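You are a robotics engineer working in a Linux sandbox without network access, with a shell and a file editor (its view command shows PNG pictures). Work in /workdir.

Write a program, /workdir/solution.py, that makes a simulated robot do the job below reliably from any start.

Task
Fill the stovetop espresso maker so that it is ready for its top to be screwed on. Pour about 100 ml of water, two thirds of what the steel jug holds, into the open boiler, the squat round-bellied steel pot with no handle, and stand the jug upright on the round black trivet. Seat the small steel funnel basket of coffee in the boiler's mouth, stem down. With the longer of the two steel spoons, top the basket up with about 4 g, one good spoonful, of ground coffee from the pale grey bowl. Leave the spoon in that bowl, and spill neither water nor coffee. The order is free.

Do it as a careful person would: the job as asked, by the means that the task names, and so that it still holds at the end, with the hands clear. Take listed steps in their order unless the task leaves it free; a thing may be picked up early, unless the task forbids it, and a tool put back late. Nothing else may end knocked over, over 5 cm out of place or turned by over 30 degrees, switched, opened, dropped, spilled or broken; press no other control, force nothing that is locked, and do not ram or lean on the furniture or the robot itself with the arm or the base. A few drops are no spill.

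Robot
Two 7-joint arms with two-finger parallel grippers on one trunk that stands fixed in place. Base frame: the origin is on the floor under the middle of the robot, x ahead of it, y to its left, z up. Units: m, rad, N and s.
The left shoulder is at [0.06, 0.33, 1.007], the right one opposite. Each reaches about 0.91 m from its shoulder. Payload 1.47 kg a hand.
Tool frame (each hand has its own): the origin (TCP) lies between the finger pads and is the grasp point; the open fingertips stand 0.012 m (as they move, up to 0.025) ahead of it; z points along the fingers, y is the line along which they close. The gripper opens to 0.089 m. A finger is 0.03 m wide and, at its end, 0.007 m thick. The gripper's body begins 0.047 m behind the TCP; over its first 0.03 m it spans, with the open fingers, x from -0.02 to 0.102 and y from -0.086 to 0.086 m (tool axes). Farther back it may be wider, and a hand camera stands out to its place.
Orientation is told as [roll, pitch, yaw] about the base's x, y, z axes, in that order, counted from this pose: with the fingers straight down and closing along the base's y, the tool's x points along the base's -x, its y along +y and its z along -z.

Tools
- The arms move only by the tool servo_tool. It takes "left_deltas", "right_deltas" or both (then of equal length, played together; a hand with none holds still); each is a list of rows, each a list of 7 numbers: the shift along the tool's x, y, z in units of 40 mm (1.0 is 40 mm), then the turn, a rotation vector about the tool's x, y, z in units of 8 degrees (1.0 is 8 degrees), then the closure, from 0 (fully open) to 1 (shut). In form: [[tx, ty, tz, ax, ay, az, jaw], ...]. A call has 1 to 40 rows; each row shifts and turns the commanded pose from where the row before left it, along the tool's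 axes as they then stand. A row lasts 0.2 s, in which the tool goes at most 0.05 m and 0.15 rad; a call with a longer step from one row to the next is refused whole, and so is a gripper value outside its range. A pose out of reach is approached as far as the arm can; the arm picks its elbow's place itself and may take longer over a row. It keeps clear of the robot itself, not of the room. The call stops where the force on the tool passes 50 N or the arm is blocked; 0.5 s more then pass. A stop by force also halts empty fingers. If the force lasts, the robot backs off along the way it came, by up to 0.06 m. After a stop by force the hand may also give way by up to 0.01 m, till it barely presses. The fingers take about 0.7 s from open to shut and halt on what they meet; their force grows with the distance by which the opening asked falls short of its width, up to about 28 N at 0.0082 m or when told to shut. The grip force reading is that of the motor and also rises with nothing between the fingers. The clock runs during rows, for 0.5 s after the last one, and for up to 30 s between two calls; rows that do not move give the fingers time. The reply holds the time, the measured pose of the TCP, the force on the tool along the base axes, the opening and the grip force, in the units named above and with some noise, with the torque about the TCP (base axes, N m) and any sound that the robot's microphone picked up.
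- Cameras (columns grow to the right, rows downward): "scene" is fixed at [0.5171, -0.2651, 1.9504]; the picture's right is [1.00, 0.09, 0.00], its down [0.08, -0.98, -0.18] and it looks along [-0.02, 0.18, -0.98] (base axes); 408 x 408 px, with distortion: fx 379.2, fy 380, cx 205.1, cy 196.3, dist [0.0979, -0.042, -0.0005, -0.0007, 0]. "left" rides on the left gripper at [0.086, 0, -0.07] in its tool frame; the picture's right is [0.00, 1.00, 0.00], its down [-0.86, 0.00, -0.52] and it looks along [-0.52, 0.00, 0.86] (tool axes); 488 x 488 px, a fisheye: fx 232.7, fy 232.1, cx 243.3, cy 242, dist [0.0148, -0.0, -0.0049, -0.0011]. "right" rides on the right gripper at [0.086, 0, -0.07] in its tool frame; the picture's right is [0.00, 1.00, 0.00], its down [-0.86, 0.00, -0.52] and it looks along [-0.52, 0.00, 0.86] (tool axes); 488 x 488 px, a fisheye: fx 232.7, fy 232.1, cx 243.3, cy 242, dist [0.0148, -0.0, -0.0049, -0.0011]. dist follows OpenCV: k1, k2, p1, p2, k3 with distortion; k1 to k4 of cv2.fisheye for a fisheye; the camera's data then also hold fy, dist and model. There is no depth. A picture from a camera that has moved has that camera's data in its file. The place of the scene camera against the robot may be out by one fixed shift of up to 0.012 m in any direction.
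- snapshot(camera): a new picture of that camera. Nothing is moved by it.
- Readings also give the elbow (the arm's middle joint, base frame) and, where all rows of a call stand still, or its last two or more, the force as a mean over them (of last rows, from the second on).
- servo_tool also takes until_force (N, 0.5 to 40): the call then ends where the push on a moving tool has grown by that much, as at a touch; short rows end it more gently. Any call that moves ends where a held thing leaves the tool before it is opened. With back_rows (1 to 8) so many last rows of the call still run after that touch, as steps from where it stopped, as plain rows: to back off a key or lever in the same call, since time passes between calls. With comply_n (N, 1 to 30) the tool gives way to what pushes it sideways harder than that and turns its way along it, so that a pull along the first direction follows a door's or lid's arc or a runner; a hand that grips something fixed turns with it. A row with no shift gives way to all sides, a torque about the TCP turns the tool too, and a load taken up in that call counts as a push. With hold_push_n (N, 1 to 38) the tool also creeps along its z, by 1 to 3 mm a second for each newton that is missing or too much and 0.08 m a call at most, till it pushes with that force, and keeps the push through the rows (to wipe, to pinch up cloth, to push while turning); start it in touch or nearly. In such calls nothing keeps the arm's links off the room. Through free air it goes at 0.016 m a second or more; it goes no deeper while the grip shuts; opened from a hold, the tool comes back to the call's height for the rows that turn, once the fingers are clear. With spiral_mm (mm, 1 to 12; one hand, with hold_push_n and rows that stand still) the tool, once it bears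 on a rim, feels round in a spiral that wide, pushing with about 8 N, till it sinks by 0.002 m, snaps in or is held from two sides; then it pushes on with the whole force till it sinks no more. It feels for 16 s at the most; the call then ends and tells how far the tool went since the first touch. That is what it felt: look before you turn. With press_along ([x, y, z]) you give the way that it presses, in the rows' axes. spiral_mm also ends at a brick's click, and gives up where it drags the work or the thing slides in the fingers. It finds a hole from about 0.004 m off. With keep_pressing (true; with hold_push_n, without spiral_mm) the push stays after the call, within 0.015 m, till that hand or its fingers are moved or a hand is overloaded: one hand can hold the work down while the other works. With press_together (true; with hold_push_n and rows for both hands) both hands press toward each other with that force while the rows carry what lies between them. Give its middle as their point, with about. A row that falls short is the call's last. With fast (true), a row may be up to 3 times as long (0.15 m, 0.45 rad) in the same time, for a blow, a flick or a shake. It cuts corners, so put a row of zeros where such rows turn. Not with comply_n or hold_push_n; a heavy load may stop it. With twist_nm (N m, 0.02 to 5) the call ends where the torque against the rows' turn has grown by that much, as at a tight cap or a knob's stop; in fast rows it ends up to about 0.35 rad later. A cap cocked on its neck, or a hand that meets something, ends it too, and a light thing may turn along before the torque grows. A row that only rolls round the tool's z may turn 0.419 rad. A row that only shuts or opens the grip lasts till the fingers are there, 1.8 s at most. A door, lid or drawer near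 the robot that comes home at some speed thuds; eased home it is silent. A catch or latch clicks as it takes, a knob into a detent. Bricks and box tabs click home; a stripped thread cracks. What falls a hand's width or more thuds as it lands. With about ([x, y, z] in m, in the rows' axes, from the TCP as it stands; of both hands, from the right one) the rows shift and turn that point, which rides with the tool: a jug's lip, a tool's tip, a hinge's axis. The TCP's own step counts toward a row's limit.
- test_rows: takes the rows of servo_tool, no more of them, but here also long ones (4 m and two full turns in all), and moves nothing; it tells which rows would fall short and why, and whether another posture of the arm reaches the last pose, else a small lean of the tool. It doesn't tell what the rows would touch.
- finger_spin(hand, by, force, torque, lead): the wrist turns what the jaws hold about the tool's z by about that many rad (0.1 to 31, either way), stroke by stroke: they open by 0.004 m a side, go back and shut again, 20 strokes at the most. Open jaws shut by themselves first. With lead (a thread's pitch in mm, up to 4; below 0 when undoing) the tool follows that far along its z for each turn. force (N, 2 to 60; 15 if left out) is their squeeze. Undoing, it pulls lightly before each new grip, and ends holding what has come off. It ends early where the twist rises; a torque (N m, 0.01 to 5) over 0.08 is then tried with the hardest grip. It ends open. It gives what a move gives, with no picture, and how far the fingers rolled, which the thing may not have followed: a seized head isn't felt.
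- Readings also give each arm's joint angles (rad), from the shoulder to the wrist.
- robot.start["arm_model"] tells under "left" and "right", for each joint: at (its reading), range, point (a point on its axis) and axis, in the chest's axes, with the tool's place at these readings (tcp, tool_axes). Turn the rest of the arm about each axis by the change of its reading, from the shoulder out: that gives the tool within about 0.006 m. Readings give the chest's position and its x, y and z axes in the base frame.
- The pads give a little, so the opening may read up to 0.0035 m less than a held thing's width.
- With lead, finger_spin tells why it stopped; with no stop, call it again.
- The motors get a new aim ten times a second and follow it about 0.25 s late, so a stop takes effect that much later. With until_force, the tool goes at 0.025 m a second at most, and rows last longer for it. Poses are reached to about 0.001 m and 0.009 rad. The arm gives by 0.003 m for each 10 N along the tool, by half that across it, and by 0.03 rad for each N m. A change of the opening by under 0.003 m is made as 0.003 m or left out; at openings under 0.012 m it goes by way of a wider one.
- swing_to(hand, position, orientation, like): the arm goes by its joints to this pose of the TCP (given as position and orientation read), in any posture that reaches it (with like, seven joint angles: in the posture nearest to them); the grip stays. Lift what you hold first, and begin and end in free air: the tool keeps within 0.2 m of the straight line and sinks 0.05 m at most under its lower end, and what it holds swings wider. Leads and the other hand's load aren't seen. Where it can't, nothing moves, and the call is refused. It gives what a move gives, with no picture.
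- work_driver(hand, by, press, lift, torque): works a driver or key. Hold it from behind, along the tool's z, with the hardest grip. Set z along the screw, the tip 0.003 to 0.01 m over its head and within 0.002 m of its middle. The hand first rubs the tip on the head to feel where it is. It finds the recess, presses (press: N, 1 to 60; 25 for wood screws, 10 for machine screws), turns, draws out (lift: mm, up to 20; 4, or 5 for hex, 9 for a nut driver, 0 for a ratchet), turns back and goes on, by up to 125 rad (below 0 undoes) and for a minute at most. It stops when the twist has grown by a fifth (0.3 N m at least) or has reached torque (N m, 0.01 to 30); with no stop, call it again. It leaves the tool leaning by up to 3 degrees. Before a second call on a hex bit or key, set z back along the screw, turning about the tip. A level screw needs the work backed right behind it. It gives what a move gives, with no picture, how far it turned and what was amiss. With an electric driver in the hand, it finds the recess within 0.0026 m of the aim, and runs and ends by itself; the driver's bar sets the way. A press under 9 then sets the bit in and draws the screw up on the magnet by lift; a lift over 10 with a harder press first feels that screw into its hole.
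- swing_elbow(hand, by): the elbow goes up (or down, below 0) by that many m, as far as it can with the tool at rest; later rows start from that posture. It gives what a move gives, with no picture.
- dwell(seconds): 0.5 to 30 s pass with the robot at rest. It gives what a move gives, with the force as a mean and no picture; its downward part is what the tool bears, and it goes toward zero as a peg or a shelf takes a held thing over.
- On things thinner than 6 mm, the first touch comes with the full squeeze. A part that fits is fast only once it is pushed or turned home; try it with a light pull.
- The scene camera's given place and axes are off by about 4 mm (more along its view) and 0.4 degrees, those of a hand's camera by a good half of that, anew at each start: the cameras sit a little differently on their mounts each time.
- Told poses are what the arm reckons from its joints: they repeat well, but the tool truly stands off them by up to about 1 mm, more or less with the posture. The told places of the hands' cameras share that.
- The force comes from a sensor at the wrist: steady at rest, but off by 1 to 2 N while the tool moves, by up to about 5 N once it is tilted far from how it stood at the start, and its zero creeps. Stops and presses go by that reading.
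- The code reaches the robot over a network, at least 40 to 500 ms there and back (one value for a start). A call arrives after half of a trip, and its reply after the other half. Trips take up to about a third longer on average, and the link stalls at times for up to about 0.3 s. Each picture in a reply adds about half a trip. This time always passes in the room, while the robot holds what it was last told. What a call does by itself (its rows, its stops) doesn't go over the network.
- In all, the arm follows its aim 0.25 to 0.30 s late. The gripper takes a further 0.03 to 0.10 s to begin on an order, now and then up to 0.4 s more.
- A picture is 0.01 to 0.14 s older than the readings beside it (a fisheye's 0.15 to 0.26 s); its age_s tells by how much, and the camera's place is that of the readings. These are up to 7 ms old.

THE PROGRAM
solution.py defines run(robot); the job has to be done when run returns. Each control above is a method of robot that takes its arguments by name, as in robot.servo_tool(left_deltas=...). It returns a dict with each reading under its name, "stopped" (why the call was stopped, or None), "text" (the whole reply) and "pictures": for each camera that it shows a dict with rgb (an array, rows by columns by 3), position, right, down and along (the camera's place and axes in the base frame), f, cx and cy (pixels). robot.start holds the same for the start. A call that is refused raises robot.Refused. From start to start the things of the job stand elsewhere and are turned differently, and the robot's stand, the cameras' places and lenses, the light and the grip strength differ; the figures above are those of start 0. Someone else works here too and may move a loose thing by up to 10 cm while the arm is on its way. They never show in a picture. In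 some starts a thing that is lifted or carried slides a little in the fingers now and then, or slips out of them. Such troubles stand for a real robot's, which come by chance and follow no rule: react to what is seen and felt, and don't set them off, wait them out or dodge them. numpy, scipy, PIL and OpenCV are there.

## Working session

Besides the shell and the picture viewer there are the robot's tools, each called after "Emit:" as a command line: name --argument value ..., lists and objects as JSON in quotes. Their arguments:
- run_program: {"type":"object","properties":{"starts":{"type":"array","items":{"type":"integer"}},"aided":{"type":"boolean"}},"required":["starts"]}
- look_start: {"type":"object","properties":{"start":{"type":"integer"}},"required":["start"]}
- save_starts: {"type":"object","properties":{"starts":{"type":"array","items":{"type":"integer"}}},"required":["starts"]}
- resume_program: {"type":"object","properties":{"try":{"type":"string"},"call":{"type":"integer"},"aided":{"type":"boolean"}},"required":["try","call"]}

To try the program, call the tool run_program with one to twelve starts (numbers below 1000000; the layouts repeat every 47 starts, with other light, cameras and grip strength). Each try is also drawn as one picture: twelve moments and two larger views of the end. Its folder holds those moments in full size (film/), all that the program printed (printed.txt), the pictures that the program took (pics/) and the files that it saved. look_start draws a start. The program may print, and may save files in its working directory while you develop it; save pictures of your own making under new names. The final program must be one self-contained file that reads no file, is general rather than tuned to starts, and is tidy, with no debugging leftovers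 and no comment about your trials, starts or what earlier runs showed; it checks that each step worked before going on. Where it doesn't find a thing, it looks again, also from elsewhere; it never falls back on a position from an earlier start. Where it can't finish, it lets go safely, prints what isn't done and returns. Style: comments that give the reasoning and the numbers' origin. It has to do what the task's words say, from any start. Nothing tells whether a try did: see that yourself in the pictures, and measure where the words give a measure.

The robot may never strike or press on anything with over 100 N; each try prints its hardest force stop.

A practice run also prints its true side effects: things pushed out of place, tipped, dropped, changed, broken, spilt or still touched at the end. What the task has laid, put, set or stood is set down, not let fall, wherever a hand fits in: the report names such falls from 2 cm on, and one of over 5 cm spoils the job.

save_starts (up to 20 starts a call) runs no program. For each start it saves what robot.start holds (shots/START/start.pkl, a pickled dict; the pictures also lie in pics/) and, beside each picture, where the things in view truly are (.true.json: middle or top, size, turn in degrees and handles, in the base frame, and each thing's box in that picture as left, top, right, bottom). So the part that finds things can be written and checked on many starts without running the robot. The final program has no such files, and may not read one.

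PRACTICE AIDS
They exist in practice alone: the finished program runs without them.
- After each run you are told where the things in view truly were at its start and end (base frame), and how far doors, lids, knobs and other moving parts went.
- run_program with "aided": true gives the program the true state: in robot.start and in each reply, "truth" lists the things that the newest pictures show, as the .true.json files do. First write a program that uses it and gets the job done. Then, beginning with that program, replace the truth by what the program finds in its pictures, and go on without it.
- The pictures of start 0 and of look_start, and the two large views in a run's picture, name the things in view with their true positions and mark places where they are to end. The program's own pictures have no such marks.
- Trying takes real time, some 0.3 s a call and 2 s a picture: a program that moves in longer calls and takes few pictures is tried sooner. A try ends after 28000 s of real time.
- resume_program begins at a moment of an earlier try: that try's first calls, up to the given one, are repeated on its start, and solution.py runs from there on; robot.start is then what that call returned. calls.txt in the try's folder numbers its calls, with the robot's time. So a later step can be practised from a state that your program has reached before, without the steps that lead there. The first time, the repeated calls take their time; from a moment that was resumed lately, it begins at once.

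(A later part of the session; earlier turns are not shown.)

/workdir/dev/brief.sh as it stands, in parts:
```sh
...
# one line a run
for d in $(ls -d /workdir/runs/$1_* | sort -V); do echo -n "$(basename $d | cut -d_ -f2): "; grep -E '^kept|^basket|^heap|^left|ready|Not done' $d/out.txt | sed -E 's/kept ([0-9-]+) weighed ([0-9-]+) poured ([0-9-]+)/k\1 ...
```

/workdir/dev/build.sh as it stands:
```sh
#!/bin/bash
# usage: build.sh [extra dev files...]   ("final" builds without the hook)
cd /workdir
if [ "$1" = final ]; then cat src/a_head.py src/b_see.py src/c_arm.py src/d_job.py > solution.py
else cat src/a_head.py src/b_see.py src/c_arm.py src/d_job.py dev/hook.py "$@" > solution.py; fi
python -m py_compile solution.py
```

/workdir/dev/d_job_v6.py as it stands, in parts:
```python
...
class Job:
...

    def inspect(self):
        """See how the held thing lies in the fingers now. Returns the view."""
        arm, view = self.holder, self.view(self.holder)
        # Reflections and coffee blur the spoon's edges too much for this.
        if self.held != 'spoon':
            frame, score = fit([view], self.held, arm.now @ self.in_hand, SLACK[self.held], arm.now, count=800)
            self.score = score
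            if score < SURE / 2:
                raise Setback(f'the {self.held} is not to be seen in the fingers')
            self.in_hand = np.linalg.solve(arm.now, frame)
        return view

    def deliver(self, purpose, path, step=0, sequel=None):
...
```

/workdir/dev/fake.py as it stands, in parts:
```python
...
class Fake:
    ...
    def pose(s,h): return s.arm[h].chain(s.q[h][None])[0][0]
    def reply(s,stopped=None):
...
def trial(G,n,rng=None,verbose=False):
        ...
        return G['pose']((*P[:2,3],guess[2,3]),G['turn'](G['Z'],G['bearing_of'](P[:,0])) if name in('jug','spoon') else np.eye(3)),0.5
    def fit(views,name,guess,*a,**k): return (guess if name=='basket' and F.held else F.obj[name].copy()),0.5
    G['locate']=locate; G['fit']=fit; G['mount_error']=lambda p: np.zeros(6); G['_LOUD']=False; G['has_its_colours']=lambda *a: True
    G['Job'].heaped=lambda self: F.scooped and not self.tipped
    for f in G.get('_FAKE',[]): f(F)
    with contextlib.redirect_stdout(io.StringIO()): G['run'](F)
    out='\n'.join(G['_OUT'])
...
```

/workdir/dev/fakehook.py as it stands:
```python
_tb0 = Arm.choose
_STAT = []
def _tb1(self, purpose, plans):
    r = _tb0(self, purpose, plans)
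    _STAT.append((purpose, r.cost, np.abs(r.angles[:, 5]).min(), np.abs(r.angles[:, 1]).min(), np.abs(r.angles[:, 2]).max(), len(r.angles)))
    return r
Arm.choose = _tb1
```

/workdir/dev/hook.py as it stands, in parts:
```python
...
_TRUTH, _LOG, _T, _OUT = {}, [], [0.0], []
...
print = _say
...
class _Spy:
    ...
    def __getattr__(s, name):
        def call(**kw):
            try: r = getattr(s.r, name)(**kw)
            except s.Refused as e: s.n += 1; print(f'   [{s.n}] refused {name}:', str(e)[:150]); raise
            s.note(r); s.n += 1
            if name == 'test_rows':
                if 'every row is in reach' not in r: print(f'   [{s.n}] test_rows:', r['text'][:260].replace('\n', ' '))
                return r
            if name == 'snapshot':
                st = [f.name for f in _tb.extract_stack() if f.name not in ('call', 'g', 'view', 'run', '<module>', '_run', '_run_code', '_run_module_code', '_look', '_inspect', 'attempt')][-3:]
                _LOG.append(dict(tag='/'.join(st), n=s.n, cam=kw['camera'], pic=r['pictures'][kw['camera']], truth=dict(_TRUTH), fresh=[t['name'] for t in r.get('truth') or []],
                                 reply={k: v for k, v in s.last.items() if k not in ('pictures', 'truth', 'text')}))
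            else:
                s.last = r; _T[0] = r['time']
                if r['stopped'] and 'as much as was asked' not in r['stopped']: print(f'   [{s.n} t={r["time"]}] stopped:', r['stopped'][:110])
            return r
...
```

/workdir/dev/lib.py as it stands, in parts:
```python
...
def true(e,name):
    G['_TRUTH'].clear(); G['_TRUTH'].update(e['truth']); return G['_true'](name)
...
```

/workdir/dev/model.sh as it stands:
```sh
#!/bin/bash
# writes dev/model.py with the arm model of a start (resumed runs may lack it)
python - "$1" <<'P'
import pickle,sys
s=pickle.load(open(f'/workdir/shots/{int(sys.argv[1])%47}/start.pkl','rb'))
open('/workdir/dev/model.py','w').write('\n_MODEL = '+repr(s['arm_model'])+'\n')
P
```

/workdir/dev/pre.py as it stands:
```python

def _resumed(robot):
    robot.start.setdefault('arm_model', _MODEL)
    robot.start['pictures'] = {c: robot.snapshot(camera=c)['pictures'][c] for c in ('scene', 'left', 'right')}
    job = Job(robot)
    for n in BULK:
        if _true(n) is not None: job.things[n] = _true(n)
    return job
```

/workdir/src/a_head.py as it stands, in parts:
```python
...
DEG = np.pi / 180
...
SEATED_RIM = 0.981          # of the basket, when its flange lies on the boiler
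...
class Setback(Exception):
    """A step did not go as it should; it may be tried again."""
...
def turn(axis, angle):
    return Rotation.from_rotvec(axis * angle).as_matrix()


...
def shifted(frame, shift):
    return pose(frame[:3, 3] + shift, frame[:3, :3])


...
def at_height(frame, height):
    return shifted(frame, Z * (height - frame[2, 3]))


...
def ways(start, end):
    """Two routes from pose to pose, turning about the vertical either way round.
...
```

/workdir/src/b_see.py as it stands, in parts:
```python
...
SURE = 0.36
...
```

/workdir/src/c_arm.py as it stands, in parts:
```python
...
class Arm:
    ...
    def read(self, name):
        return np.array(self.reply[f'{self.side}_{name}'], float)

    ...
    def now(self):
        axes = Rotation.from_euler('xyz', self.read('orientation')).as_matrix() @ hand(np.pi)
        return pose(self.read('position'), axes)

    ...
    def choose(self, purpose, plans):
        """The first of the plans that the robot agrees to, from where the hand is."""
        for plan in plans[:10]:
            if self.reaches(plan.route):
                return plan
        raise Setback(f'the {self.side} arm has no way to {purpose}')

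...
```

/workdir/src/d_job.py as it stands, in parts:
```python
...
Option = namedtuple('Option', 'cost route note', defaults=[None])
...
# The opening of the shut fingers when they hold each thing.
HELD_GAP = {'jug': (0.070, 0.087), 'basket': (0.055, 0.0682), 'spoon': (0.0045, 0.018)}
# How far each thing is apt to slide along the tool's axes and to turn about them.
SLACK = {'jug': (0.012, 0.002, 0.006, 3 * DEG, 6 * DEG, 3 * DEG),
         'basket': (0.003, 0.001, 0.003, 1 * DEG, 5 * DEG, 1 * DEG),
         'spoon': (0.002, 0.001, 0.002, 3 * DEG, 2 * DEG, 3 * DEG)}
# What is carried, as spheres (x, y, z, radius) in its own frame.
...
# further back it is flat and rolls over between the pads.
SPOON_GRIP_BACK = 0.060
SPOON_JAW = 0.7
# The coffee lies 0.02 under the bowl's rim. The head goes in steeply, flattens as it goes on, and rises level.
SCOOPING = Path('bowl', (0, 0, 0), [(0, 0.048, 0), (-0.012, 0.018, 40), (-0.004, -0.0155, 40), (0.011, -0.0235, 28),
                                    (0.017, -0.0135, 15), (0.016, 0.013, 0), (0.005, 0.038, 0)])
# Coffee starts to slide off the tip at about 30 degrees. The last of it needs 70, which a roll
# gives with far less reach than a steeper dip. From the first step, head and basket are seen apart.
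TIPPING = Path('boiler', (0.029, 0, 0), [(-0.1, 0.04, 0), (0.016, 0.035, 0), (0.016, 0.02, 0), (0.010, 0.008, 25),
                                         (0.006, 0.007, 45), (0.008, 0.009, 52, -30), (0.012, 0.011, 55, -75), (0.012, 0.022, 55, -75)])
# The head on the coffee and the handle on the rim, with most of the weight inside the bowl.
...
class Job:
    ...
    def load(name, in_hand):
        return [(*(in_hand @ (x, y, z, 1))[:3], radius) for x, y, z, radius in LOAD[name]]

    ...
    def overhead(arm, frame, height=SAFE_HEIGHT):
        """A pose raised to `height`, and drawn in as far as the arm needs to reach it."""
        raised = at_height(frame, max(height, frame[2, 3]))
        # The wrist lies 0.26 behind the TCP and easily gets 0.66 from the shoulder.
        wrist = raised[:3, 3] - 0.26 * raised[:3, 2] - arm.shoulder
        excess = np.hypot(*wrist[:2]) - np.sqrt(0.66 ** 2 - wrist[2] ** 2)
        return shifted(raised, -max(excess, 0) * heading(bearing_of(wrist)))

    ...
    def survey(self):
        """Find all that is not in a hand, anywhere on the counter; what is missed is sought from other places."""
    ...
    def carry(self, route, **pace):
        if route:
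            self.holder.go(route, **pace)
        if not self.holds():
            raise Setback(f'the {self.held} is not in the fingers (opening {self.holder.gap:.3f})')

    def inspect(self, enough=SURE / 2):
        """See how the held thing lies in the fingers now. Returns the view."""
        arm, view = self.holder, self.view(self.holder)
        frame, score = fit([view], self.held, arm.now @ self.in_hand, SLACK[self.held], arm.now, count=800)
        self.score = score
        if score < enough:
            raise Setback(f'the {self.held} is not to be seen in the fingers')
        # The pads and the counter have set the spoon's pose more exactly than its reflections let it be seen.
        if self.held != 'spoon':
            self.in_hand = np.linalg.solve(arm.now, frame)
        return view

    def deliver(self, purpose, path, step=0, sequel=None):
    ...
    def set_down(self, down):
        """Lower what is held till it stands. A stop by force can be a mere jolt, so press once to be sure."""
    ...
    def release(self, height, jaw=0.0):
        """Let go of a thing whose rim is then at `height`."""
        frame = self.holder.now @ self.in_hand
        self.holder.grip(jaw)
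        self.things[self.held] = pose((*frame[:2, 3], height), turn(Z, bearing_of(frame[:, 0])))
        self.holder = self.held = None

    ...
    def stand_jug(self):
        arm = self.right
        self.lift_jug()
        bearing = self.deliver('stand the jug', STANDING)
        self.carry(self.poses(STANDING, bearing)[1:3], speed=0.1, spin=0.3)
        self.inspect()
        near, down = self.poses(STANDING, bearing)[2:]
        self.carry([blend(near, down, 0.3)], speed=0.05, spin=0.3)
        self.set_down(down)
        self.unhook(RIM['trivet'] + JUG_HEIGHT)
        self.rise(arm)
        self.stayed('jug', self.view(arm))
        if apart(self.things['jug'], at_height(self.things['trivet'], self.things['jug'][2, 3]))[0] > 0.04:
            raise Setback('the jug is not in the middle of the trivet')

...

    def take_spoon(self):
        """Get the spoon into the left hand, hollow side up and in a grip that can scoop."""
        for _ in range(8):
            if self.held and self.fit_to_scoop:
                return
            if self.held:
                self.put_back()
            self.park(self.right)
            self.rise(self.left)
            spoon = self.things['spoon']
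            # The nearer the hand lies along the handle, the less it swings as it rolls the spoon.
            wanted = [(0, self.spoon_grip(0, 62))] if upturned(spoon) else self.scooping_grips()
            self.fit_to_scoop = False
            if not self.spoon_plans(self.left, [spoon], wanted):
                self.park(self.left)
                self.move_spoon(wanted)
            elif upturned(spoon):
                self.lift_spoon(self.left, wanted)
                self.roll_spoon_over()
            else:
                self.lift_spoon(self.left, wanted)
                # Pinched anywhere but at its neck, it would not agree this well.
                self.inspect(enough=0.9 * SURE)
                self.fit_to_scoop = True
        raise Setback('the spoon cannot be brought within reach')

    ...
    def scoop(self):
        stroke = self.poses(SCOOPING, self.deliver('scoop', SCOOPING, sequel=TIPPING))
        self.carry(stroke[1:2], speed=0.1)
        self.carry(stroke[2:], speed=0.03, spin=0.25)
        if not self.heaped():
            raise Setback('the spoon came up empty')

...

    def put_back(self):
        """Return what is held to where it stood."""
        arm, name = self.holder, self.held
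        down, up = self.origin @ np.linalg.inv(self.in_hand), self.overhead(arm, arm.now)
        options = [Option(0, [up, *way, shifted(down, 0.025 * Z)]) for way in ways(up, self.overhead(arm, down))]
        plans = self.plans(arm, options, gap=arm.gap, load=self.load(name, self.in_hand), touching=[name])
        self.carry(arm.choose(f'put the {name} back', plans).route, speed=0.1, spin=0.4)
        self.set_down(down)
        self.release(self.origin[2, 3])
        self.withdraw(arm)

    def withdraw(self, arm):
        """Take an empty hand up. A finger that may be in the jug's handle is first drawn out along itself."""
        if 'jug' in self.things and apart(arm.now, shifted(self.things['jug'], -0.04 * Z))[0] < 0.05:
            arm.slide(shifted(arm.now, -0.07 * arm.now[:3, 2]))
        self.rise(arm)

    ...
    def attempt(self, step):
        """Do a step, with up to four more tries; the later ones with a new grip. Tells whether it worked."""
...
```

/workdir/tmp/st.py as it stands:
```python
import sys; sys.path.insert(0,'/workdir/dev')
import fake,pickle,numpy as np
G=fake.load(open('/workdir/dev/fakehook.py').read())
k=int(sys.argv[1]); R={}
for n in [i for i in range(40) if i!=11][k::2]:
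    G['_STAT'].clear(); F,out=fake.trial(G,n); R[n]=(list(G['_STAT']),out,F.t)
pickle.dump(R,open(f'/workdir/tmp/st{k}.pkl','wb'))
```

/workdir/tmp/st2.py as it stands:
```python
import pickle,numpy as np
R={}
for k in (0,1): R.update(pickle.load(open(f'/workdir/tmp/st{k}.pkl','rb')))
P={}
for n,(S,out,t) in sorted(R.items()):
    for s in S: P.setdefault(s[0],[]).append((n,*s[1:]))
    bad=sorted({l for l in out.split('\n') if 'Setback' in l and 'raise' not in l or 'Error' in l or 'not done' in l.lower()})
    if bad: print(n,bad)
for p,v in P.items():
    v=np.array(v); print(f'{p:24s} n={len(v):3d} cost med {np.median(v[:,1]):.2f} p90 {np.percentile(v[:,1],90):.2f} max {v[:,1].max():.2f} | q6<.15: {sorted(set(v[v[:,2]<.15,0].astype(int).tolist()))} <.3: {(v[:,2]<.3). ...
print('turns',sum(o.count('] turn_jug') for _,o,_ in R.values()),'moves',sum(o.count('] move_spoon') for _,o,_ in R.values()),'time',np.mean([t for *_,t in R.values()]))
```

```bash
cd /workdir; python - <<'E'
p='src/d_job.py'; s=open(p).read()
def rep(a,b):
    global s
    assert s.count(a)==1,(s.count(a),a); s=s.replace(a,b)
rep("'spoon': (0.0045, 0.018)}","'spoon': (0.001, 0.018)}")
rep("""# How far each thing is apt to slide along the tool's axes and to turn about them.
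""","""# How far each thing is apt to slide along the tool's axes and to turn about them; for the spoon, those of its neck.
""")
rep("'spoon': (0.002, 0.001, 0.002, 3 * DEG, 2 * DEG, 3 * DEG)}","'spoon': (0.002, 0.001, 0.001, 12 * DEG, 1.5 * DEG, 0)}")
rep("""SPOON_GRIP_BACK = 0.060
""","""SPOON_GRIP_BACK = 0.060
# The neck there, in the spoon's frame. It rises toward the head.
NECK = pose((-SPOON_GRIP_BACK, 0, 0.001), turn(Y, -7.5 * DEG))
""")
rep("""    def inspect(self, enough=SURE / 2):
        \"\"\"See how the held thing lies in the fingers now. Returns the view.\"\"\"
        arm, view = self.holder, self.view(self.holder)
        frame, score = fit([view], self.held, arm.now @ self.in_hand, SLACK[self.held], arm.now, count=800)
        self.score = score
        if score < enough:
            raise Setback(f'the {self.held} is not to be seen in the fingers')
        # The pads and the counter have set the spoon's pose more exactly than its reflections let it be seen.
        if self.held != 'spoon':
            self.in_hand = np.linalg.solve(arm.now, frame)
        return view
""","""    def inspect(self):
        \"\"\"See how the held thing lies in the fingers now. Returns the view.\"\"\"
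        arm, view = self.holder, self.view(self.holder)
        # The light spoon hardly slides: less than could be seen among the coffee's reflections.
        if self.held != 'spoon':
            frame, score = fit([view], self.held, arm.now @ self.in_hand, SLACK[self.held], arm.now, count=800)
            self.score = score
            if score < SURE / 2:
                raise Setback(f'the {self.held} is not to be seen in the fingers')
            self.in_hand = np.linalg.solve(arm.now, frame)
        return view
""")
rep("""    def take_spoon(self):
        \"\"\"Get the spoon into the left hand, hollow side up and in a grip that can scoop.\"\"\"
        for _ in range(8):
""","""    def see_roll(self):
        \"\"\"How far the spoon is rolled about its neck. The pads and the counter have set the rest of its pose.\"\"\"
        spoon = self.holder.now @ self.in_hand
        frame, score = fit([self.view(self.holder)], 'spoon', spoon, SLACK['spoon'], spoon @ NECK, count=800)
        # Pinched anywhere but at its neck, it would not agree this well.
        if score < 0.9 * SURE:
            raise Setback('the spoon is not to be seen in the fingers')
        roll = Rotation.from_matrix(np.linalg.solve(spoon @ NECK, frame @ NECK)[:3, :3]).as_rotvec()[0]
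        self.in_hand = self.in_hand @ NECK @ pose((0, 0, 0), turn(X, roll)) @ np.linalg.inv(NECK)
        print('roll', round(roll / DEG), round(score, 2))
        return roll

    def take_spoon(self):
        \"\"\"Get the spoon into the left hand, hollow side up and in a grip that can scoop.\"\"\"
        for count in range(8):
""")
rep("""                # Pinched anywhere but at its neck, it would not agree this well.
                self.inspect(enough=0.9 * SURE)
                self.fit_to_scoop = True
""","""                # From some 14 degrees on, the squeeze slowly rolls it further. Put back level, it may be pinched better.
                self.fit_to_scoop = abs(self.see_roll()) < (10 + 2 * count) * DEG
""")
rep("(0.012, 0.011, 55, -75), (0.012, 0.022, 55, -75)])","(0.012, 0.011, 55, -85), (0.012, 0.022, 55, -85)])")
rep("""The last of it needs 70, which""","""The last of it needs 75, which""")
rep("""        self.set_down(down)
        self.release(self.origin[2, 3])
        self.withdraw(arm)
""","""        self.set_down(down)
        # Round the spoon the fingertips are on the counter, and may not be level.
        self.release(self.origin[2, 3], 0.8 * (name == 'spoon'))
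        self.withdraw(arm)
""")
open(p,'w').write(s)
p='dev/fake.py'; s=open(p).read()
rep("    def fit(views,name,guess,*a,**k): return (guess if name=='basket' and F.held else F.obj[name].copy()),0.5",
"""    def fit(views,name,guess,*a,**k):
        if name=='spoon' and F.held:
            h=next(iter(F.held)); N=G['NECK']; rel=F.held[h][1]@N@G['pose']((0,0,0),G['turn'](G['X'],np.radians(F.rng.choice([-14,-9,-9,0,9,9,14]))))@np.linalg.inv(N)
            F.held[h]=('spoon',rel); F.reply()
        return (guess if name=='basket' and F.held else F.obj[name].copy()),0.5""")
open(p,'w').write(s)
E
export OMP_NUM_THREADS=1; (python -W ignore tmp/st.py 0 & python -W ignore tmp/st.py 1; wait); python tmp/st2.py
```

```text
37 ['Not done: top up the coffee; leave the spoon in the bowl.', 'Setback: the left arm has no way to put the spoon back.']
park                     n=202 cost med 0.07 p90 0.09 max 0.16 | q6<.15: [] <.3: 0 | q2<.15 0 q3>1.2 0
look round               n=246 cost med 0.08 p90 0.10 max 0.36 | q6<.15: [] <.3: 0 | q2<.15 0 q3>1.2 0
take the jug             n= 67 cost med 0.67 p90 0.97 max 1.23 | q6<.15: [] <.3: 0 | q2<.15 39 q3>1.2 1
turn the jug             n= 28 cost med 0.66 p90 0.89 max 1.24 | q6<.15: [] <.3: 0 | q2<.15 9 q3>1.2 1
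pour                     n= 39 cost med 0.13 p90 0.27 max 0.48 | q6<.15: [] <.3: 0 | q2<.15 35 q3>1.2 0
stand the jug            n= 39 cost med 0.35 p90 0.40 max 0.44 | q6<.15: [] <.3: 0 | q2<.15 37 q3>1.2 0
take the basket          n= 39 cost med 0.90 p90 0.98 max 1.03 | q6<.15: [] <.3: 0 | q2<.15 27 q3>1.2 0
bring the basket         n= 39 cost med 0.08 p90 0.11 max 0.13 | q6<.15: [] <.3: 0 | q2<.15 33 q3>1.2 0
look at the basket       n= 78 cost med 0.07 p90 0.10 max 0.16 | q6<.15: [] <.3: 0 | q2<.15 32 q3>1.2 0
straighten the basket    n= 39 cost med 0.15 p90 0.49 max 0.71 | q6<.15: [] <.3: 0 | q2<.15 20 q3>1.2 0
take the spoon           n= 73 cost med 0.74 p90 1.47 max 2.73 | q6<.15: [] <.3: 0 | q2<.15 4 q3>1.2 0
put the spoon back       n= 11 cost med 0.13 p90 1.07 max 1.10 | q6<.15: [4] <.3: 3 | q2<.15 0 q3>1.2 0
scoop                    n= 38 cost med 0.77 p90 1.19 max 1.82 | q6<.15: [9] <.3: 2 | q2<.15 15 q3>1.2 0
empty the spoon          n= 38 cost med 0.25 p90 0.70 max 1.16 | q6<.15: [] <.3: 2 | q2<.15 37 q3>1.2 0
leave the spoon          n= 38 cost med 0.10 p90 0.37 max 0.50 | q6<.15: [] <.3: 0 | q2<.15 35 q3>1.2 0
lay the spoon down       n= 23 cost med 0.42 p90 1.31 max 1.97 | q6<.15: [] <.3: 0 | q2<.15 6 q3>1.2 0
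turns 28 moves 23 time 399.0559639907898
```

```bash
cd /workdir; python - <<'E'
p='src/d_job.py'; s=open(p).read()
def rep(a,b):
    global s
    assert s.count(a)==1,(s.count(a),a); s=s.replace(a,b)
rep("abs(self.see_roll()) < (10 + 2 * count) * DEG\n","abs(self.see_roll()) < (10 + 2 * count) * DEG or not self.ways_back()\n")
rep("""    def put_back(self):
        \"\"\"Return what is held to where it stood.\"\"\"
        arm, name = self.holder, self.held
        down, up = self.origin @ np.linalg.inv(self.in_hand), self.overhead(arm, arm.now)
        options = [Option(0, [up, *way, shifted(down, 0.025 * Z)]) for way in ways(up, self.overhead(arm, down))]
        plans = self.plans(arm, options, gap=arm.gap, load=self.load(name, self.in_hand), touching=[name])
        self.carry(arm.choose(f'put the {name} back', plans).route, speed=0.1, spin=0.4)
        self.set_down(down)
""","""    def ways_back(self):
        \"\"\"Plans to bring what is held close over the place where it stood. Their note is the hand's pose there.\"\"\"
        arm, name = self.holder, self.held
        down, up = self.origin @ np.linalg.inv(self.in_hand), self.overhead(arm, arm.now)
        options = [Option(0, [up, *way, shifted(down, 0.025 * Z)], down) for way in ways(up, self.overhead(arm, down))]
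        return self.plans(arm, options, gap=arm.gap, load=self.load(name, self.in_hand), touching=[name])

    def put_back(self):
        arm, name = self.holder, self.held
        plan = arm.choose(f'put the {name} back', self.ways_back())
        self.carry(plan.route, speed=0.1, spin=0.4)
        self.set_down(plan.note)
""")
open(p,'w').write(s)
E
python -W ignore dev/fake.py 37 9 4; sed -i 's/\^heap|\^left|/^roll|^heap|^left|/; s/s\/heap \/h\/;/s\/roll ([0-9-]+) ([0-9.]+)\/r\\1(\\2)\/; s\/heap \/h\/;/' dev/brief.sh; cat dev/brief.sh; grep -n -E 'take_spoon/lift_spoon/approach|lift_spoon \(' runs/063_start3[2349]/out.txt | cut -c1-130 | tail -30
```

```text
37  robot 382s pics 46 cpu 8s turns 1 moves 0 [] []
9  robot 425s pics 49 cpu 10s turns 1 moves 1 [] []
4  robot 410s pics 51 cpu 7s turns 0 moves 0 [] []
#!/bin/bash
# one line a run
for d in $(ls -d /workdir/runs/$1_* | sort -V); do echo -n "$(basename $d | cut -d_ -f2): "; grep -E '^kept|^basket|^roll|^heap|^left|ready|Not done' $d/out.txt | sed -E 's/kept ([0-9-]+) weighed ([0-9-]+) poured ([0-9-]+)/k\1w\2p\3/; s/basket ([0-9.]+) ([0-9.]+).*/b\2(\1)/; s/roll ([0-9-]+) ([0-9.]+)/r\1(\2)/; s/heap /h/; s/left /L/; s/The espresso.*/OK/' | tr '\n' ' '; echo; grep -E 'Setback|stopped|Error|refused|test_rows' $d/out.txt | cut -c1-130 | uniq -c | head -8; done
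runs/063_start32/out.txt:69:[208 t=322] lift_spoon (36s real)
runs/063_start32/out.txt:84:[249 t=387] lift_spoon (45s real)
runs/063_start32/out.txt:88:  find 264 take_spoon/lift_spoon/approach spoon err 0.5,-2.7 -0.4d moved 12.1 [0.55, 0.35, 0.29]
runs/063_start32/out.txt:90:  find 267 take_spoon/lift_spoon/approach spoon err 0.9,-2.6 -0.6d moved 0.4 [0.62, 0.54, 0.28]
runs/063_start32/out.txt:91:  find 269 take_spoon/lift_spoon/approach spoon err 0.2,-1.7 -0.6d moved 1.1 [0.67, 0.59, 0.27]
runs/063_start32/out.txt:92:  find 271 take_spoon/lift_spoon/approach spoon err -0.1,-2.1 -0.4d moved 0.5 [0.68, 0.6, 0.29]
runs/063_start32/out.txt:93:[278 t=431] lift_spoon (56s real)
runs/063_start33/out.txt:75:[224 t=342] lift_spoon (53s real)
runs/063_start33/out.txt:79:  find 237 take_spoon/lift_spoon/approach spoon err -0.3,-0.9 -0.9d moved 4.5 [0.5, 0.42, 0.28]
runs/063_start33/out.txt:80:  find 239 take_spoon/lift_spoon/approach spoon err -0.8,-1.1 -1.5d moved 0.6 [0.47, 0.38, 0.29]
runs/063_start33/out.txt:81:  find 241 take_spoon/lift_spoon/approach spoon err -1.6,-1.6 -0.4d moved 0.9 [0.55, 0.47, 0.3]
runs/063_start33/out.txt:82:[248 t=381] lift_spoon (42s real)
runs/063_start34/out.txt:62:[187 t=349] lift_spoon (37s real)
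runs/063_start34/out.txt:66:  find 202 take_spoon/lift_spoon/approach spoon err 0.8,0.7 0.7d moved 2.8 [0.49, 0.41, 0.32]
runs/063_start34/out.txt:67:  find 204 take_spoon/lift_spoon/approach spoon err 0.9,1.3 0.7d moved 0.6 [0.52, 0.44, 0.32]
runs/063_start34/out.txt:68:  find 206 take_spoon/lift_spoon/approach spoon err 0.9,1.0 1.1d moved 0.3 [0.51, 0.44, 0.24]
runs/063_start34/out.txt:69:[213 t=398] lift_spoon (52s real)
runs/063_start39/out.txt:62:[187 t=290] lift_spoon (35s real)
runs/063_start39/out.txt:66:  find 202 take_spoon/lift_spoon/approach spoon err 0.3,1.1 -0.0d moved 0.2 [0.58, 0.5, 0.28]
runs/063_start39/out.txt:67:  find 204 take_spoon/lift_spoon/approach spoon err -0.0,0.9 -0.5d moved 0.4 [0.6, 0.52, 0.29]
runs/063_start39/out.txt:68:  find 206 take_spoon/lift_spoon/approach spoon err -0.1,1.2 -0.5d moved 0.3 [0.54, 0.46, 0.28]
runs/063_start39/out.txt:69:[213 t=332] lift_spoon (57s real)
```

```bash
cd /workdir; python - <<'E'
p='dev/hook.py'; s=open(p).read()
s=s.replace("""        def call(**kw):
""","""        def call(**kw):
            if _T[0] > globals().get('_LIMIT', 1100): raise RuntimeError('dev time limit')
""")
open(p,'w').write(s)
E
sed -n 250,264p runs/063_start32/calls.txt | tr '\n' ';'; echo; sed -n 188,202p runs/063_start34/calls.txt | tr '\n' ';'
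cat > dev/r20.py <<'E'
_LIMIT = 750
def _run(robot):
    job=_resumed(robot); job.lodged=True; job.things.pop('basket',None); job.things['boiler']=at_height(job.things['boiler'],SEATED_RIM)
    job.survey()
    print(job.attempt(job.top_up), job.attempt(job.leave_spoon), job.attempt(job.finish))
E
dev/model.sh 32; dev/build.sh dev/model.py dev/pre.py dev/r20.py
```

```text
250 389.0 s servo_tool;251 393.6 s swing_to;252 393.7 s test_rows;253 395.7 s servo_tool;254 397.3 s servo_tool;255 399.7 s servo_tool;256 400.7 s servo_tool;257 402.3 s servo_tool;258 404.5 s servo_tool;259 405.9 s servo_tool;260 408.5 s swing_to;261 408.6 s test_rows;262 412.5 s swing_to;263 412.6 s test_rows;264 412.6 s snapshot;
188 351.2 s servo_tool;189 353.7 s swing_to;190 354.1 s test_rows;191 356.6 s servo_tool;192 358.7 s servo_tool;193 361.6 s servo_tool;194 363.7 s servo_tool;195 366.6 s servo_tool;196 369.1 s servo_tool;197 370.8 s servo_tool;198 373.7 s swing_to;199 374.1 s test_rows;200 378.1 s swing_to;201 378.5 s test_rows;202 378.9 s snapshot;
```

Emit:
resume_program --try "063_start32" --call 262 --aided true

```text
start 32: the program ran to its end; ended at 562 s after 99 calls; force stops 0; side effects: none; picture: runs/065_start32/film.png
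truly, at the start (base frame, m): steel milk jug middle [0.319, -0.136, 0.965], turned -4.0 degrees; espresso maker boiler middle [0.416, 0.023, 0.944], turned 125.0 degrees; trivet top [0.568, -0.378, 0.928], turned 9.0 degrees; coffee funnel basket middle [0.381, 0.367, 0.941], turned 35.0 degrees; moka pot top [0.416, 0.023, 0.914], turned 125.0 degrees; spoon middle [0.645, -0.019, 0.921], turned 172.0 degrees; cereal bowl middle [0.691, 0.201, 0.942], turned -15.0 degrees; trivet middle [0.568, -0.378, 0.919], turned 9.0 degrees
truly, at the end (base frame, m): steel milk jug middle [0.549, -0.377, 0.983], turned -180.0 degrees; espresso maker boiler middle [0.418, 0.023, 0.944], turned 125.0 degrees; trivet top [0.568, -0.378, 0.928], turned 9.0 degrees; coffee funnel basket middle [0.417, 0.023, 0.948], turned 21.0 degrees; moka pot top [0.418, 0.023, 0.914], turned 125.0 degrees; spoon middle [0.669, 0.242, 0.968], turned -58.0 degrees; cereal bowl middle [0.691, 0.201, 0.942], turned -15.0 degrees; trivet middle [0.568, -0.378, 0.919], turned 9.0 degrees; espresso cup middle [0.595, 0.63, 0.938], turned 150.0 degrees; sponge middle [0.61, -0.58, 0.926]
truly, parts that move: espresso maker lid turns from 0 (shut) to 108 (open) degrees: -0 at the start, -0 to -0 on the way, -0 at the end; cloth cupboard drawer slides from 0 (shut) to 475 (open) mm: 0 at the start, 0 to 0 on the way, 0 at the end; top cutlery unit drawer slides from 0 (shut) to 475 (open) mm: 0 at the start, 0 to 0 on the way, 0 at the end; swing-top jar clasp turns from 0 (shut) to 75 (open) degrees: 33 at the start, 33 to 33 on the way, 33 at the end; rear right ring knob turns from 0 (shut) to 285 (open) degrees: 0 at the start, 0 to 0 on the way, 0 at the end; front right ring knob turns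 from 0 (shut) to 285 (open) degrees: 0 at the start, 0 to 0 on the way, 0 at the end; swing-top jar lid turns from 0 (shut) to 192 (open) degrees: 192 at the start, 192 to 192 on the way, 192 at the end
```

```bash
cd /workdir; cat > dev/spoon.py <<'E'
import pickle,sys,glob
for d in sorted(glob.glob(f'/workdir/runs/{sys.argv[1]}*')):
    L=pickle.load(open(d+'/log.pkl','rb')); s=[]
    for e in L:
        if e['tag']=='start' or 'spoon' not in e['fresh']: continue
        t=e['truth']['spoon']
        k={'move_spoon/lift_spoon/approach':'m','take_spoon/lift_spoon/approach':'a'}.get(e['tag'], 'R' if 'see_roll' in e['tag'] else 'i' if e.get('in_hand',[0])[0]=='spoon' else 's' if 'survey' in e['tag'] else '')
        if k and (not s or s[-1]!=k+str(t['tilt'])): s.append(k+str(t['tilt']))
    print(d.split('/')[-1],' '.join(s))
E
grep -v 'survey/tour' runs/065_start32/out.txt | cut -c1-150; python dev/spoon.py 065
```

```text
[23 t=434] survey (68s real)
   plan take the spoon: cost 0.51 q [ 0.6  0.4  0.   1.3  0.   0.8 -0.1] -> [ 0.6  0.7  0.   1.3  0.1  0.5 -0.1]
  find 28 take_spoon/lift_spoon/approach spoon err 1.7,-1.1 -0.4d moved 1.4 [0.63, 0.55, 0.29]
  find 30 take_spoon/lift_spoon/approach spoon err 0.1,-2.2 -0.3d moved 1.9 [0.66, 0.58, 0.48]
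  find 32 take_spoon/lift_spoon/approach spoon err -0.8,-2.3 -0.4d moved 0.9 [0.67, 0.6, 0.3]
[40 t=464] lift_spoon (59s real)
roll 15 0.47
   plan put the spoon back: cost 0.10 q [ 0.6  0.7  0.   1.3  0.   0.6 -0.1] -> [ 0.5  0.7  0.2  1.2  0.4  0.6 -0.3]
press 1.78 0.0005
   plan take the spoon: cost 0.47 q [ 0.6  0.4  0.   1.3  0.   0.8 -0.1] -> [ 0.6  0.7  0.   1.3  0.1  0.5 -0.1]
  find 54 take_spoon/lift_spoon/approach spoon err 0.4,-2.9 -0.5d moved 1.9 [0.59, 0.51, 0.3]
  find 56 take_spoon/lift_spoon/approach spoon err 0.4,-0.9 -0.4d moved 2.0 [0.6, 0.52, 0.28]
  find 58 take_spoon/lift_spoon/approach spoon err -0.4,-1.1 -0.5d moved 0.8 [0.58, 0.5, 0.29]
[66 t=502] lift_spoon (55s real)
roll -2 0.43
heap 0.0
  inspect 69 scoop/deliver/inspect spoon (0.00) change 0.0mm 0.0d gap 0.0068 err [ 0.2 -0.1 -0.7] tilt 2.0/1
   plan scoop: cost 0.60 q [ 0.6  0.7  0.   1.3  0.   0.6 -0.1] -> [ 0.2  0.  -0.   2.1  0.4  0.5 -0.7]
  inspect 73 scoop/deliver/inspect spoon (0.00) change 0.0mm 0.0d gap 0.0068 err [ 0.3 -0.2  0.6] tilt 0.2/3
  find 73 scoop/deliver/inspect bowl err 2.5,-0.2 moved 0.8 [0.57, 0.49, 0.19]
heap 1.0
[76 t=518] scoop (72s real)
  inspect 77 tip_in/deliver/inspect spoon (0.00) change 0.0mm 0.0d gap 0.0068 err [ 0.4  0.3 -0.5] tilt 0.1/3
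   plan empty the spoon: cost 0.21 q [ 0.2  0.  -0.   2.1  0.4  0.5 -0.7] -> [0.1 0.6 0.3 1.1 0.6 2.2 0.1]
  inspect 81 tip_in/deliver/inspect spoon (0.00) change 0.0mm 0.0d gap 0.0068 err [ 0.2 -0.1  0.1] tilt 0.4/5
  find 81 tip_in/deliver/inspect boiler err -1.6,1.1 moved 1.7 [0.72, 0.64, 0.25]
heap 0.0
[86 t=546] tip_in (125s real)
  inspect 87 leave_spoon/deliver/inspect spoon (0.00) change 0.0mm 0.0d gap 0.0068 err [-0.5 -0.5 -0.7] tilt 0.2/6
   plan leave the spoon: cost 0.07 q [ 0.1 -0.4 -0.1  2.4  0.6  1.2 -1.8] -> [ 0.1  0.3 -0.1  1.6  0.4  1.  -1.2]
  inspect 91 leave_spoon/deliver/inspect spoon (0.00) change 0.0mm 0.0d gap 0.0068 err [ 0.2  0.1 -0.3] tilt 0.3/6
  find 91 leave_spoon/deliver/inspect bowl err 1.4,-0.7 moved 1.2 [0.61, 0.53, 0.21]
left 0.41
[96 t=558] leave_spoon (66s real)
True True True
065_start32 s17 a17 R17 a0 R1 i1 i3 i5 i6
```

```bash
cd /workdir; for d in $(ls -d runs/0[3-6]* | sort -t_ -k2V -k1); do [ -f $d/out.txt ] && l=$(grep -E '^kept' $d/out.txt | sed -E 's/kept ([0-9-]+) weighed ([0-9-]+).*/k\1w\2/' | tr '\n' ' ') && [ -n "$l" ] && echo "$(basename $d) $l"; done; ls tmp | tr '\n' ' '; python - <<'E'
import json,pickle
s=pickle.load(open('/workdir/shots/3/start.pkl','rb')); print([k for k in s]); print(s.get('text','')[:300])
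print([t for t in json.load(open('/workdir/shots/3/pics/000_scene.true.json'))['things'] if 'jug' in t['name']])
E
```

```text
036_start0 k79w74 k53w93 
052_start1 k80w74 k51w111 
036_start2 k83w74 k52w100 
052_start3 k81w75 k51w106 
036_start7 k77w87 k54w92 
054_start8 k77w68 k46w96 
054_start9 k86w87 k66w113 
054_start10 k74w76 k46w101 
036_start13 k80w79 k53w109 
052_start13 k80w82 k59w104 
056_start14 k74w80 k35w106 
056_start15 k80w78 k50w105 
056_start16 k80w79 k49w102 
052_start17 k79w66 k41w99 
036_start18 k79w70 k49w91 
056_start18 k82w72 k53w93 
063_start18 k76w68 k52w100 
056_start19 k78w71 k48w100 
063_start19 k76w93 k55w112 
056_start20 k79w63 k48w97 
036_start21 k80w58 k43w117 
036_start22 k81w88 k56w94 
056_start23 k78w83 k49w83 
054_start24 k82w72 k52w100 
054_start25 k77w88 k57w106 
056_start26 k80w76 k48w98 
056_start27 k80w51 k46w91 
056_start28 k79w74 k50w91 
036_start29 k77w82 k55w114 
056_start29 k79w64 k52w91 
063_start29 k81w51 k47w78 
056_start30 k76w81 k49w103 
063_start31 k82w65 k52w109 
063_start32 k90w72 k54w111 
063_start33 k83w67 k48w121 
063_start34 k79w80 k48w109 
063_start35 k79w78 k49w115 
063_start36 k85w62 k52w91 
063_start37 k81w76 k51w97 
063_start38 k81w88 k54w101 
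063_start39 k79w76 k52w107 
L6.pkl a.png a.py b.py c.py f1.txt f2.txt fa.txt far.py fb.txt m.png m1.png m2.png mount_028_start0.pkl mount_028_start2.pkl mount_028_start4.pkl mount_028_start7.pkl mount_036_start0.pkl mount_036_start13.pkl mount_036_start18.pkl mount_036_start2.pkl mount_036_start21.pkl mount_036_start22.pkl mount_036_start29.pkl mount_036_start7.pkl mount_045_start12.pkl mount_045_start4.pkl mount_045_start5.pkl mount_045_start6.pkl mount_052_start1.pkl mount_052_start13.pkl mount_052_start17.pkl mount_052_start3.pkl mount_052_start8.pkl mount_054_start10.pkl mount_054_start24.pkl mount_054_start25.pkl mount_054_start8.pkl mount_054_start9.pkl mount_055_start47025.pkl mount_055_start9.pkl mount_056_start14.pkl mount_056_start15.pkl mount_056_start16.pkl mount_056_start18.pkl mount_056_start19.pkl mount_056_start20.pkl mount_056_start23.pkl mount_056_start26.pkl mount_056_start27.pkl mount_056_start28.pkl mount_056_start29.pkl mount_056_start30.pkl mount_059_start14.pkl mount_059_start20.pkl mount_059_start24.pkl mount_059_start26.pkl mount_059_start28.pkl mount_059_start30.pkl mount_063_start18.pkl mount_063_start19.pkl mount_063_start29.pkl mount_063_start31.pkl mount_063_start32.pkl mount_063_start33.pkl mount_063_start34.pkl mount_063_start35.pkl mount_063_start36.pkl mount_063_start37.pkl mount_063_start38.pkl mount_063_start39.pkl o0.pkl o1.pkl q.py roll1.py roll2.py roll3.py roll4.py rolls.pkl sp.pkl spoon.pkl st.py st0.pkl st1.pkl st2.py t1.py t2.py t3.py t4.py v.py v2.py x.py y.py ['stopped', 'text', 'time', 'left_position', 'left_orientation', 'left_contact_force', 'left_moment', 'left_finger_gap', 'left_finger_force', 'left_joint angles', 'left_elbow', 'right_position', 'right_orientation', 'right_contact_force', 'right_moment', 'right_finger_gap',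 'right_finger_force', 'right_joint angles', 'right_elbow', 'chest position', 'chest axes', 'pictures', 'arm_model']
time: 0.0
left_position: [0.2703, 0.172, 1.3051]
left_orientation: [0.0, 0.0, 0.002]
left_contact_force: [0.0, 0.0, 0.0]
left_moment: [0.0, 0.0, 0.0]
left_finger_gap: 0.0889
left_finger_force: 0.1
left_joint angles: [0.908, -0.375, -0.15, 1.358, -0.066, 2.155, -2.409]
left_elbow: [0.0299, 0.381, 1.2
[{'name': 'steel milk jug', 'centre': [0.418, -0.132, 0.965], 'size': [0.125, 0.086, 0.11], 'yaw': -117.0, 'tilt': 0, 'foot_top_z': [0.91, 1.02], 'handles': [[0.391, -0.187, 0.98]], 'box': [129, 187, 174, 222]}]
```

```bash
cd /workdir; ls runs | tr '\n' ' ' | cut -c1-1800; echo; ls runs/063_start18; ls -lt --time-style=+%d-%H:%M dev/*.py | awk '{print $6,$7}' | tr '\n' ' '; ls -ld --time-style=+%d-%H:%M runs/0[0-3]* | awk '{print $6,$7}' | sed 's/runs\///' | tr '\n' ' '
```

```text
003_start0 004_start16 005_start15 006_start15 007_start16 008_start16 009_start16 010_start16 011_start16 012_start16 013_start0 013_start1 013_start6 014_start0 015_start0 015_start21 016_start0 017_start0 018_start0 018_start10 018_start12 018_start2 018_start3 018_start4 018_start5 018_start7 018_start8 018_start9 019_start0 020_start12 021_start12 022_start12 023_start6 024_start6 025_start3 026_start7 027_start7 028_start0 028_start2 028_start4 028_start7 029_start7 030_start0 031_start0 032_start0 033_start2 034_start2 035_start15 035_start17 035_start3 035_start4 035_start49 035_start8 036_start0 036_start13 036_start18 036_start2 036_start21 036_start22 036_start29 036_start7 037_start0 038_start21 039_start0 040_start0 041_start0 042_start0 043_start7 044_start2 045_start12 045_start4 045_start5 045_start6 046_start0 047_start21 048_start21 049_start21 050_start21 051_start21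 052_start1 052_start13 052_start17 052_start3 052_start8 053_start8 054_start10 054_start24 054_start25 054_start8 054_start9 055_start47025 055_start9 056_start14 056_start15 056_start16 056_start18 056_start19 056_start20 056_start23 056_start26 056_start27 056_start28 056_start29 056_start30 057_start29 058_start29 059_start14 059_start20 059_start24 059_start26 059_start28 059_start30 060_start30 061_start30 062_start30 063_start18 063_start19 063_start29 063_start31 063_start32 063_start33 063_start34 063_start35 063_start36 063_start37 063_start38 063_start39 064_start37 065_start32 

calls.txt
film
film.png
log.pkl
out.txt
pics
printed.txt
solution.py
25-16:09 dev/spoon.py 25-15:32 dev/model.py 25-15:32 dev/r20.py 25-15:32 dev/hook.py 25-15:28 dev/fake.py 25-15:28 dev/d_job_v7.py 25-12:52 dev/b_see_v7.py 25-12:45 dev/r19.py 25-12:42 dev/mk19.py 25-12:36 dev/r18.py 25-12:34 dev/fakehook.py 25-12:33 dev/b_see_v6.py 25-12:33 dev/c_arm_v6.py 25-12:33 dev/d_job_v6.py 25-12:29 dev/r16.py 25-11:40 dev/r17.py 25-11:19 dev/r15.py 25-11:04 dev/d_job_v5.py 25-10:15 dev/pre.py 25-10:13 dev/r14.py 25-10:05 dev/r13.py 25-09:35 dev/r12.py 25-09:09 dev/r11.py 25-09:09 dev/d_job_v4.py 25-09:00 dev/r10.py 25-08:06 dev/lib.py 25-08:05 dev/data.py 25-08:05 dev/rel.py 25-07:35 dev/d_job_v3.py 25-07:27 dev/d_job_v2.py 25-07:18 dev/p2.py 25-07:17 dev/p1.py 25-07:01 dev/e10.py 25-06:43 dev/r9.py 25-06:02 dev/d_job_v1.py 25-05:54 dev/r8.py 25-05:34 dev/r7.py 25-05:16 dev/r6.py 25-05:13 dev/r5.py 25-05:09 dev/r4.py 25-05:01 dev/r3.py 25-04:59 dev/r2.py 25-04:54 dev/r1.py 25-04:24 dev/f1.py 25-04:15 dev/e9.py 25-04:06 dev/e8.py 25-03:51 dev/e7.py 25-03:42 dev/e6.py 25-03:41 dev/v4.py 25-03:39 dev/e5.py 25-03:36 dev/e4.py 25-03:34 dev/v3.py 25-03:34 dev/v2.py 25-03:34 dev/cal.py 25-03:29 dev/e3.py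 25-03:28 dev/k1.py 25-03:28 dev/kin.py 25-03:21 dev/e2.py 25-03:19 dev/v1.py 25-03:19 dev/cam.py 25-03:16 dev/e1.py 25-03:16 dev/base.py 25-03:16 dev/tab.py 25-03:16 dev/mont.py 25-03:18 003_start0 25-03:27 004_start16 25-03:29 005_start15 25-03:33 006_start15 25-03:38 007_start16 25-03:41 008_start16 25-03:49 009_start16 25-04:03 010_start16 25-04:13 011_start16 25-04:24 012_start16 25-04:44 013_start0 25-04:51 013_start1 25-04:53 013_start6 25-04:57 014_start0 25-04:59 015_start0 25-05:00 015_start21 25-05:03 016_start0 25-05:04 017_start0 25-05:09 018_start0 25-05:07 018_start10 25-05:08 018_start12 25-05:07 018_start2 25-05:07 018_start3 25-05:08 018_start4 25-05:07 018_start5 25-05:09 018_start7 25-05:08 018_start8 25-05:08 018_start9 25-05:11 019_start0 25-05:13 020_start12 25-05:14 021_start12 25-05:18 022_start12 25-05:33 023_start6 25-05:49 024_start6 25-05:52 025_start3 25-05:54 026_start7 25-05:57 027_start7 25-06:12 028_start0 25-06:18 028_start2 25-06:15 028_start4 25-06:12 028_start7 25-06:30 029_start7 25-06:36 030_start0 25-06:38 031_start0 25-06:42 032_start0 25-06:56 033_start2 25-07:00 034_start2 25-07:11 035_start15 25-07:07 035_start17 25-07:08 035_start3 25-07:09 035_start4 25-07:09 035_start49 25-07:09 035_start8 25-07:59 036_start0 25-07:56 036_start13 25-07:53 036_start18 25-07:53 036_start2 25-08:04 036_start21 25-07:59 036_start22 25-07:54 036_start29 25-07:55 036_start7 25-08:14 037_start0 25-08:29 038_start21 25-08:43 039_start0 
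```

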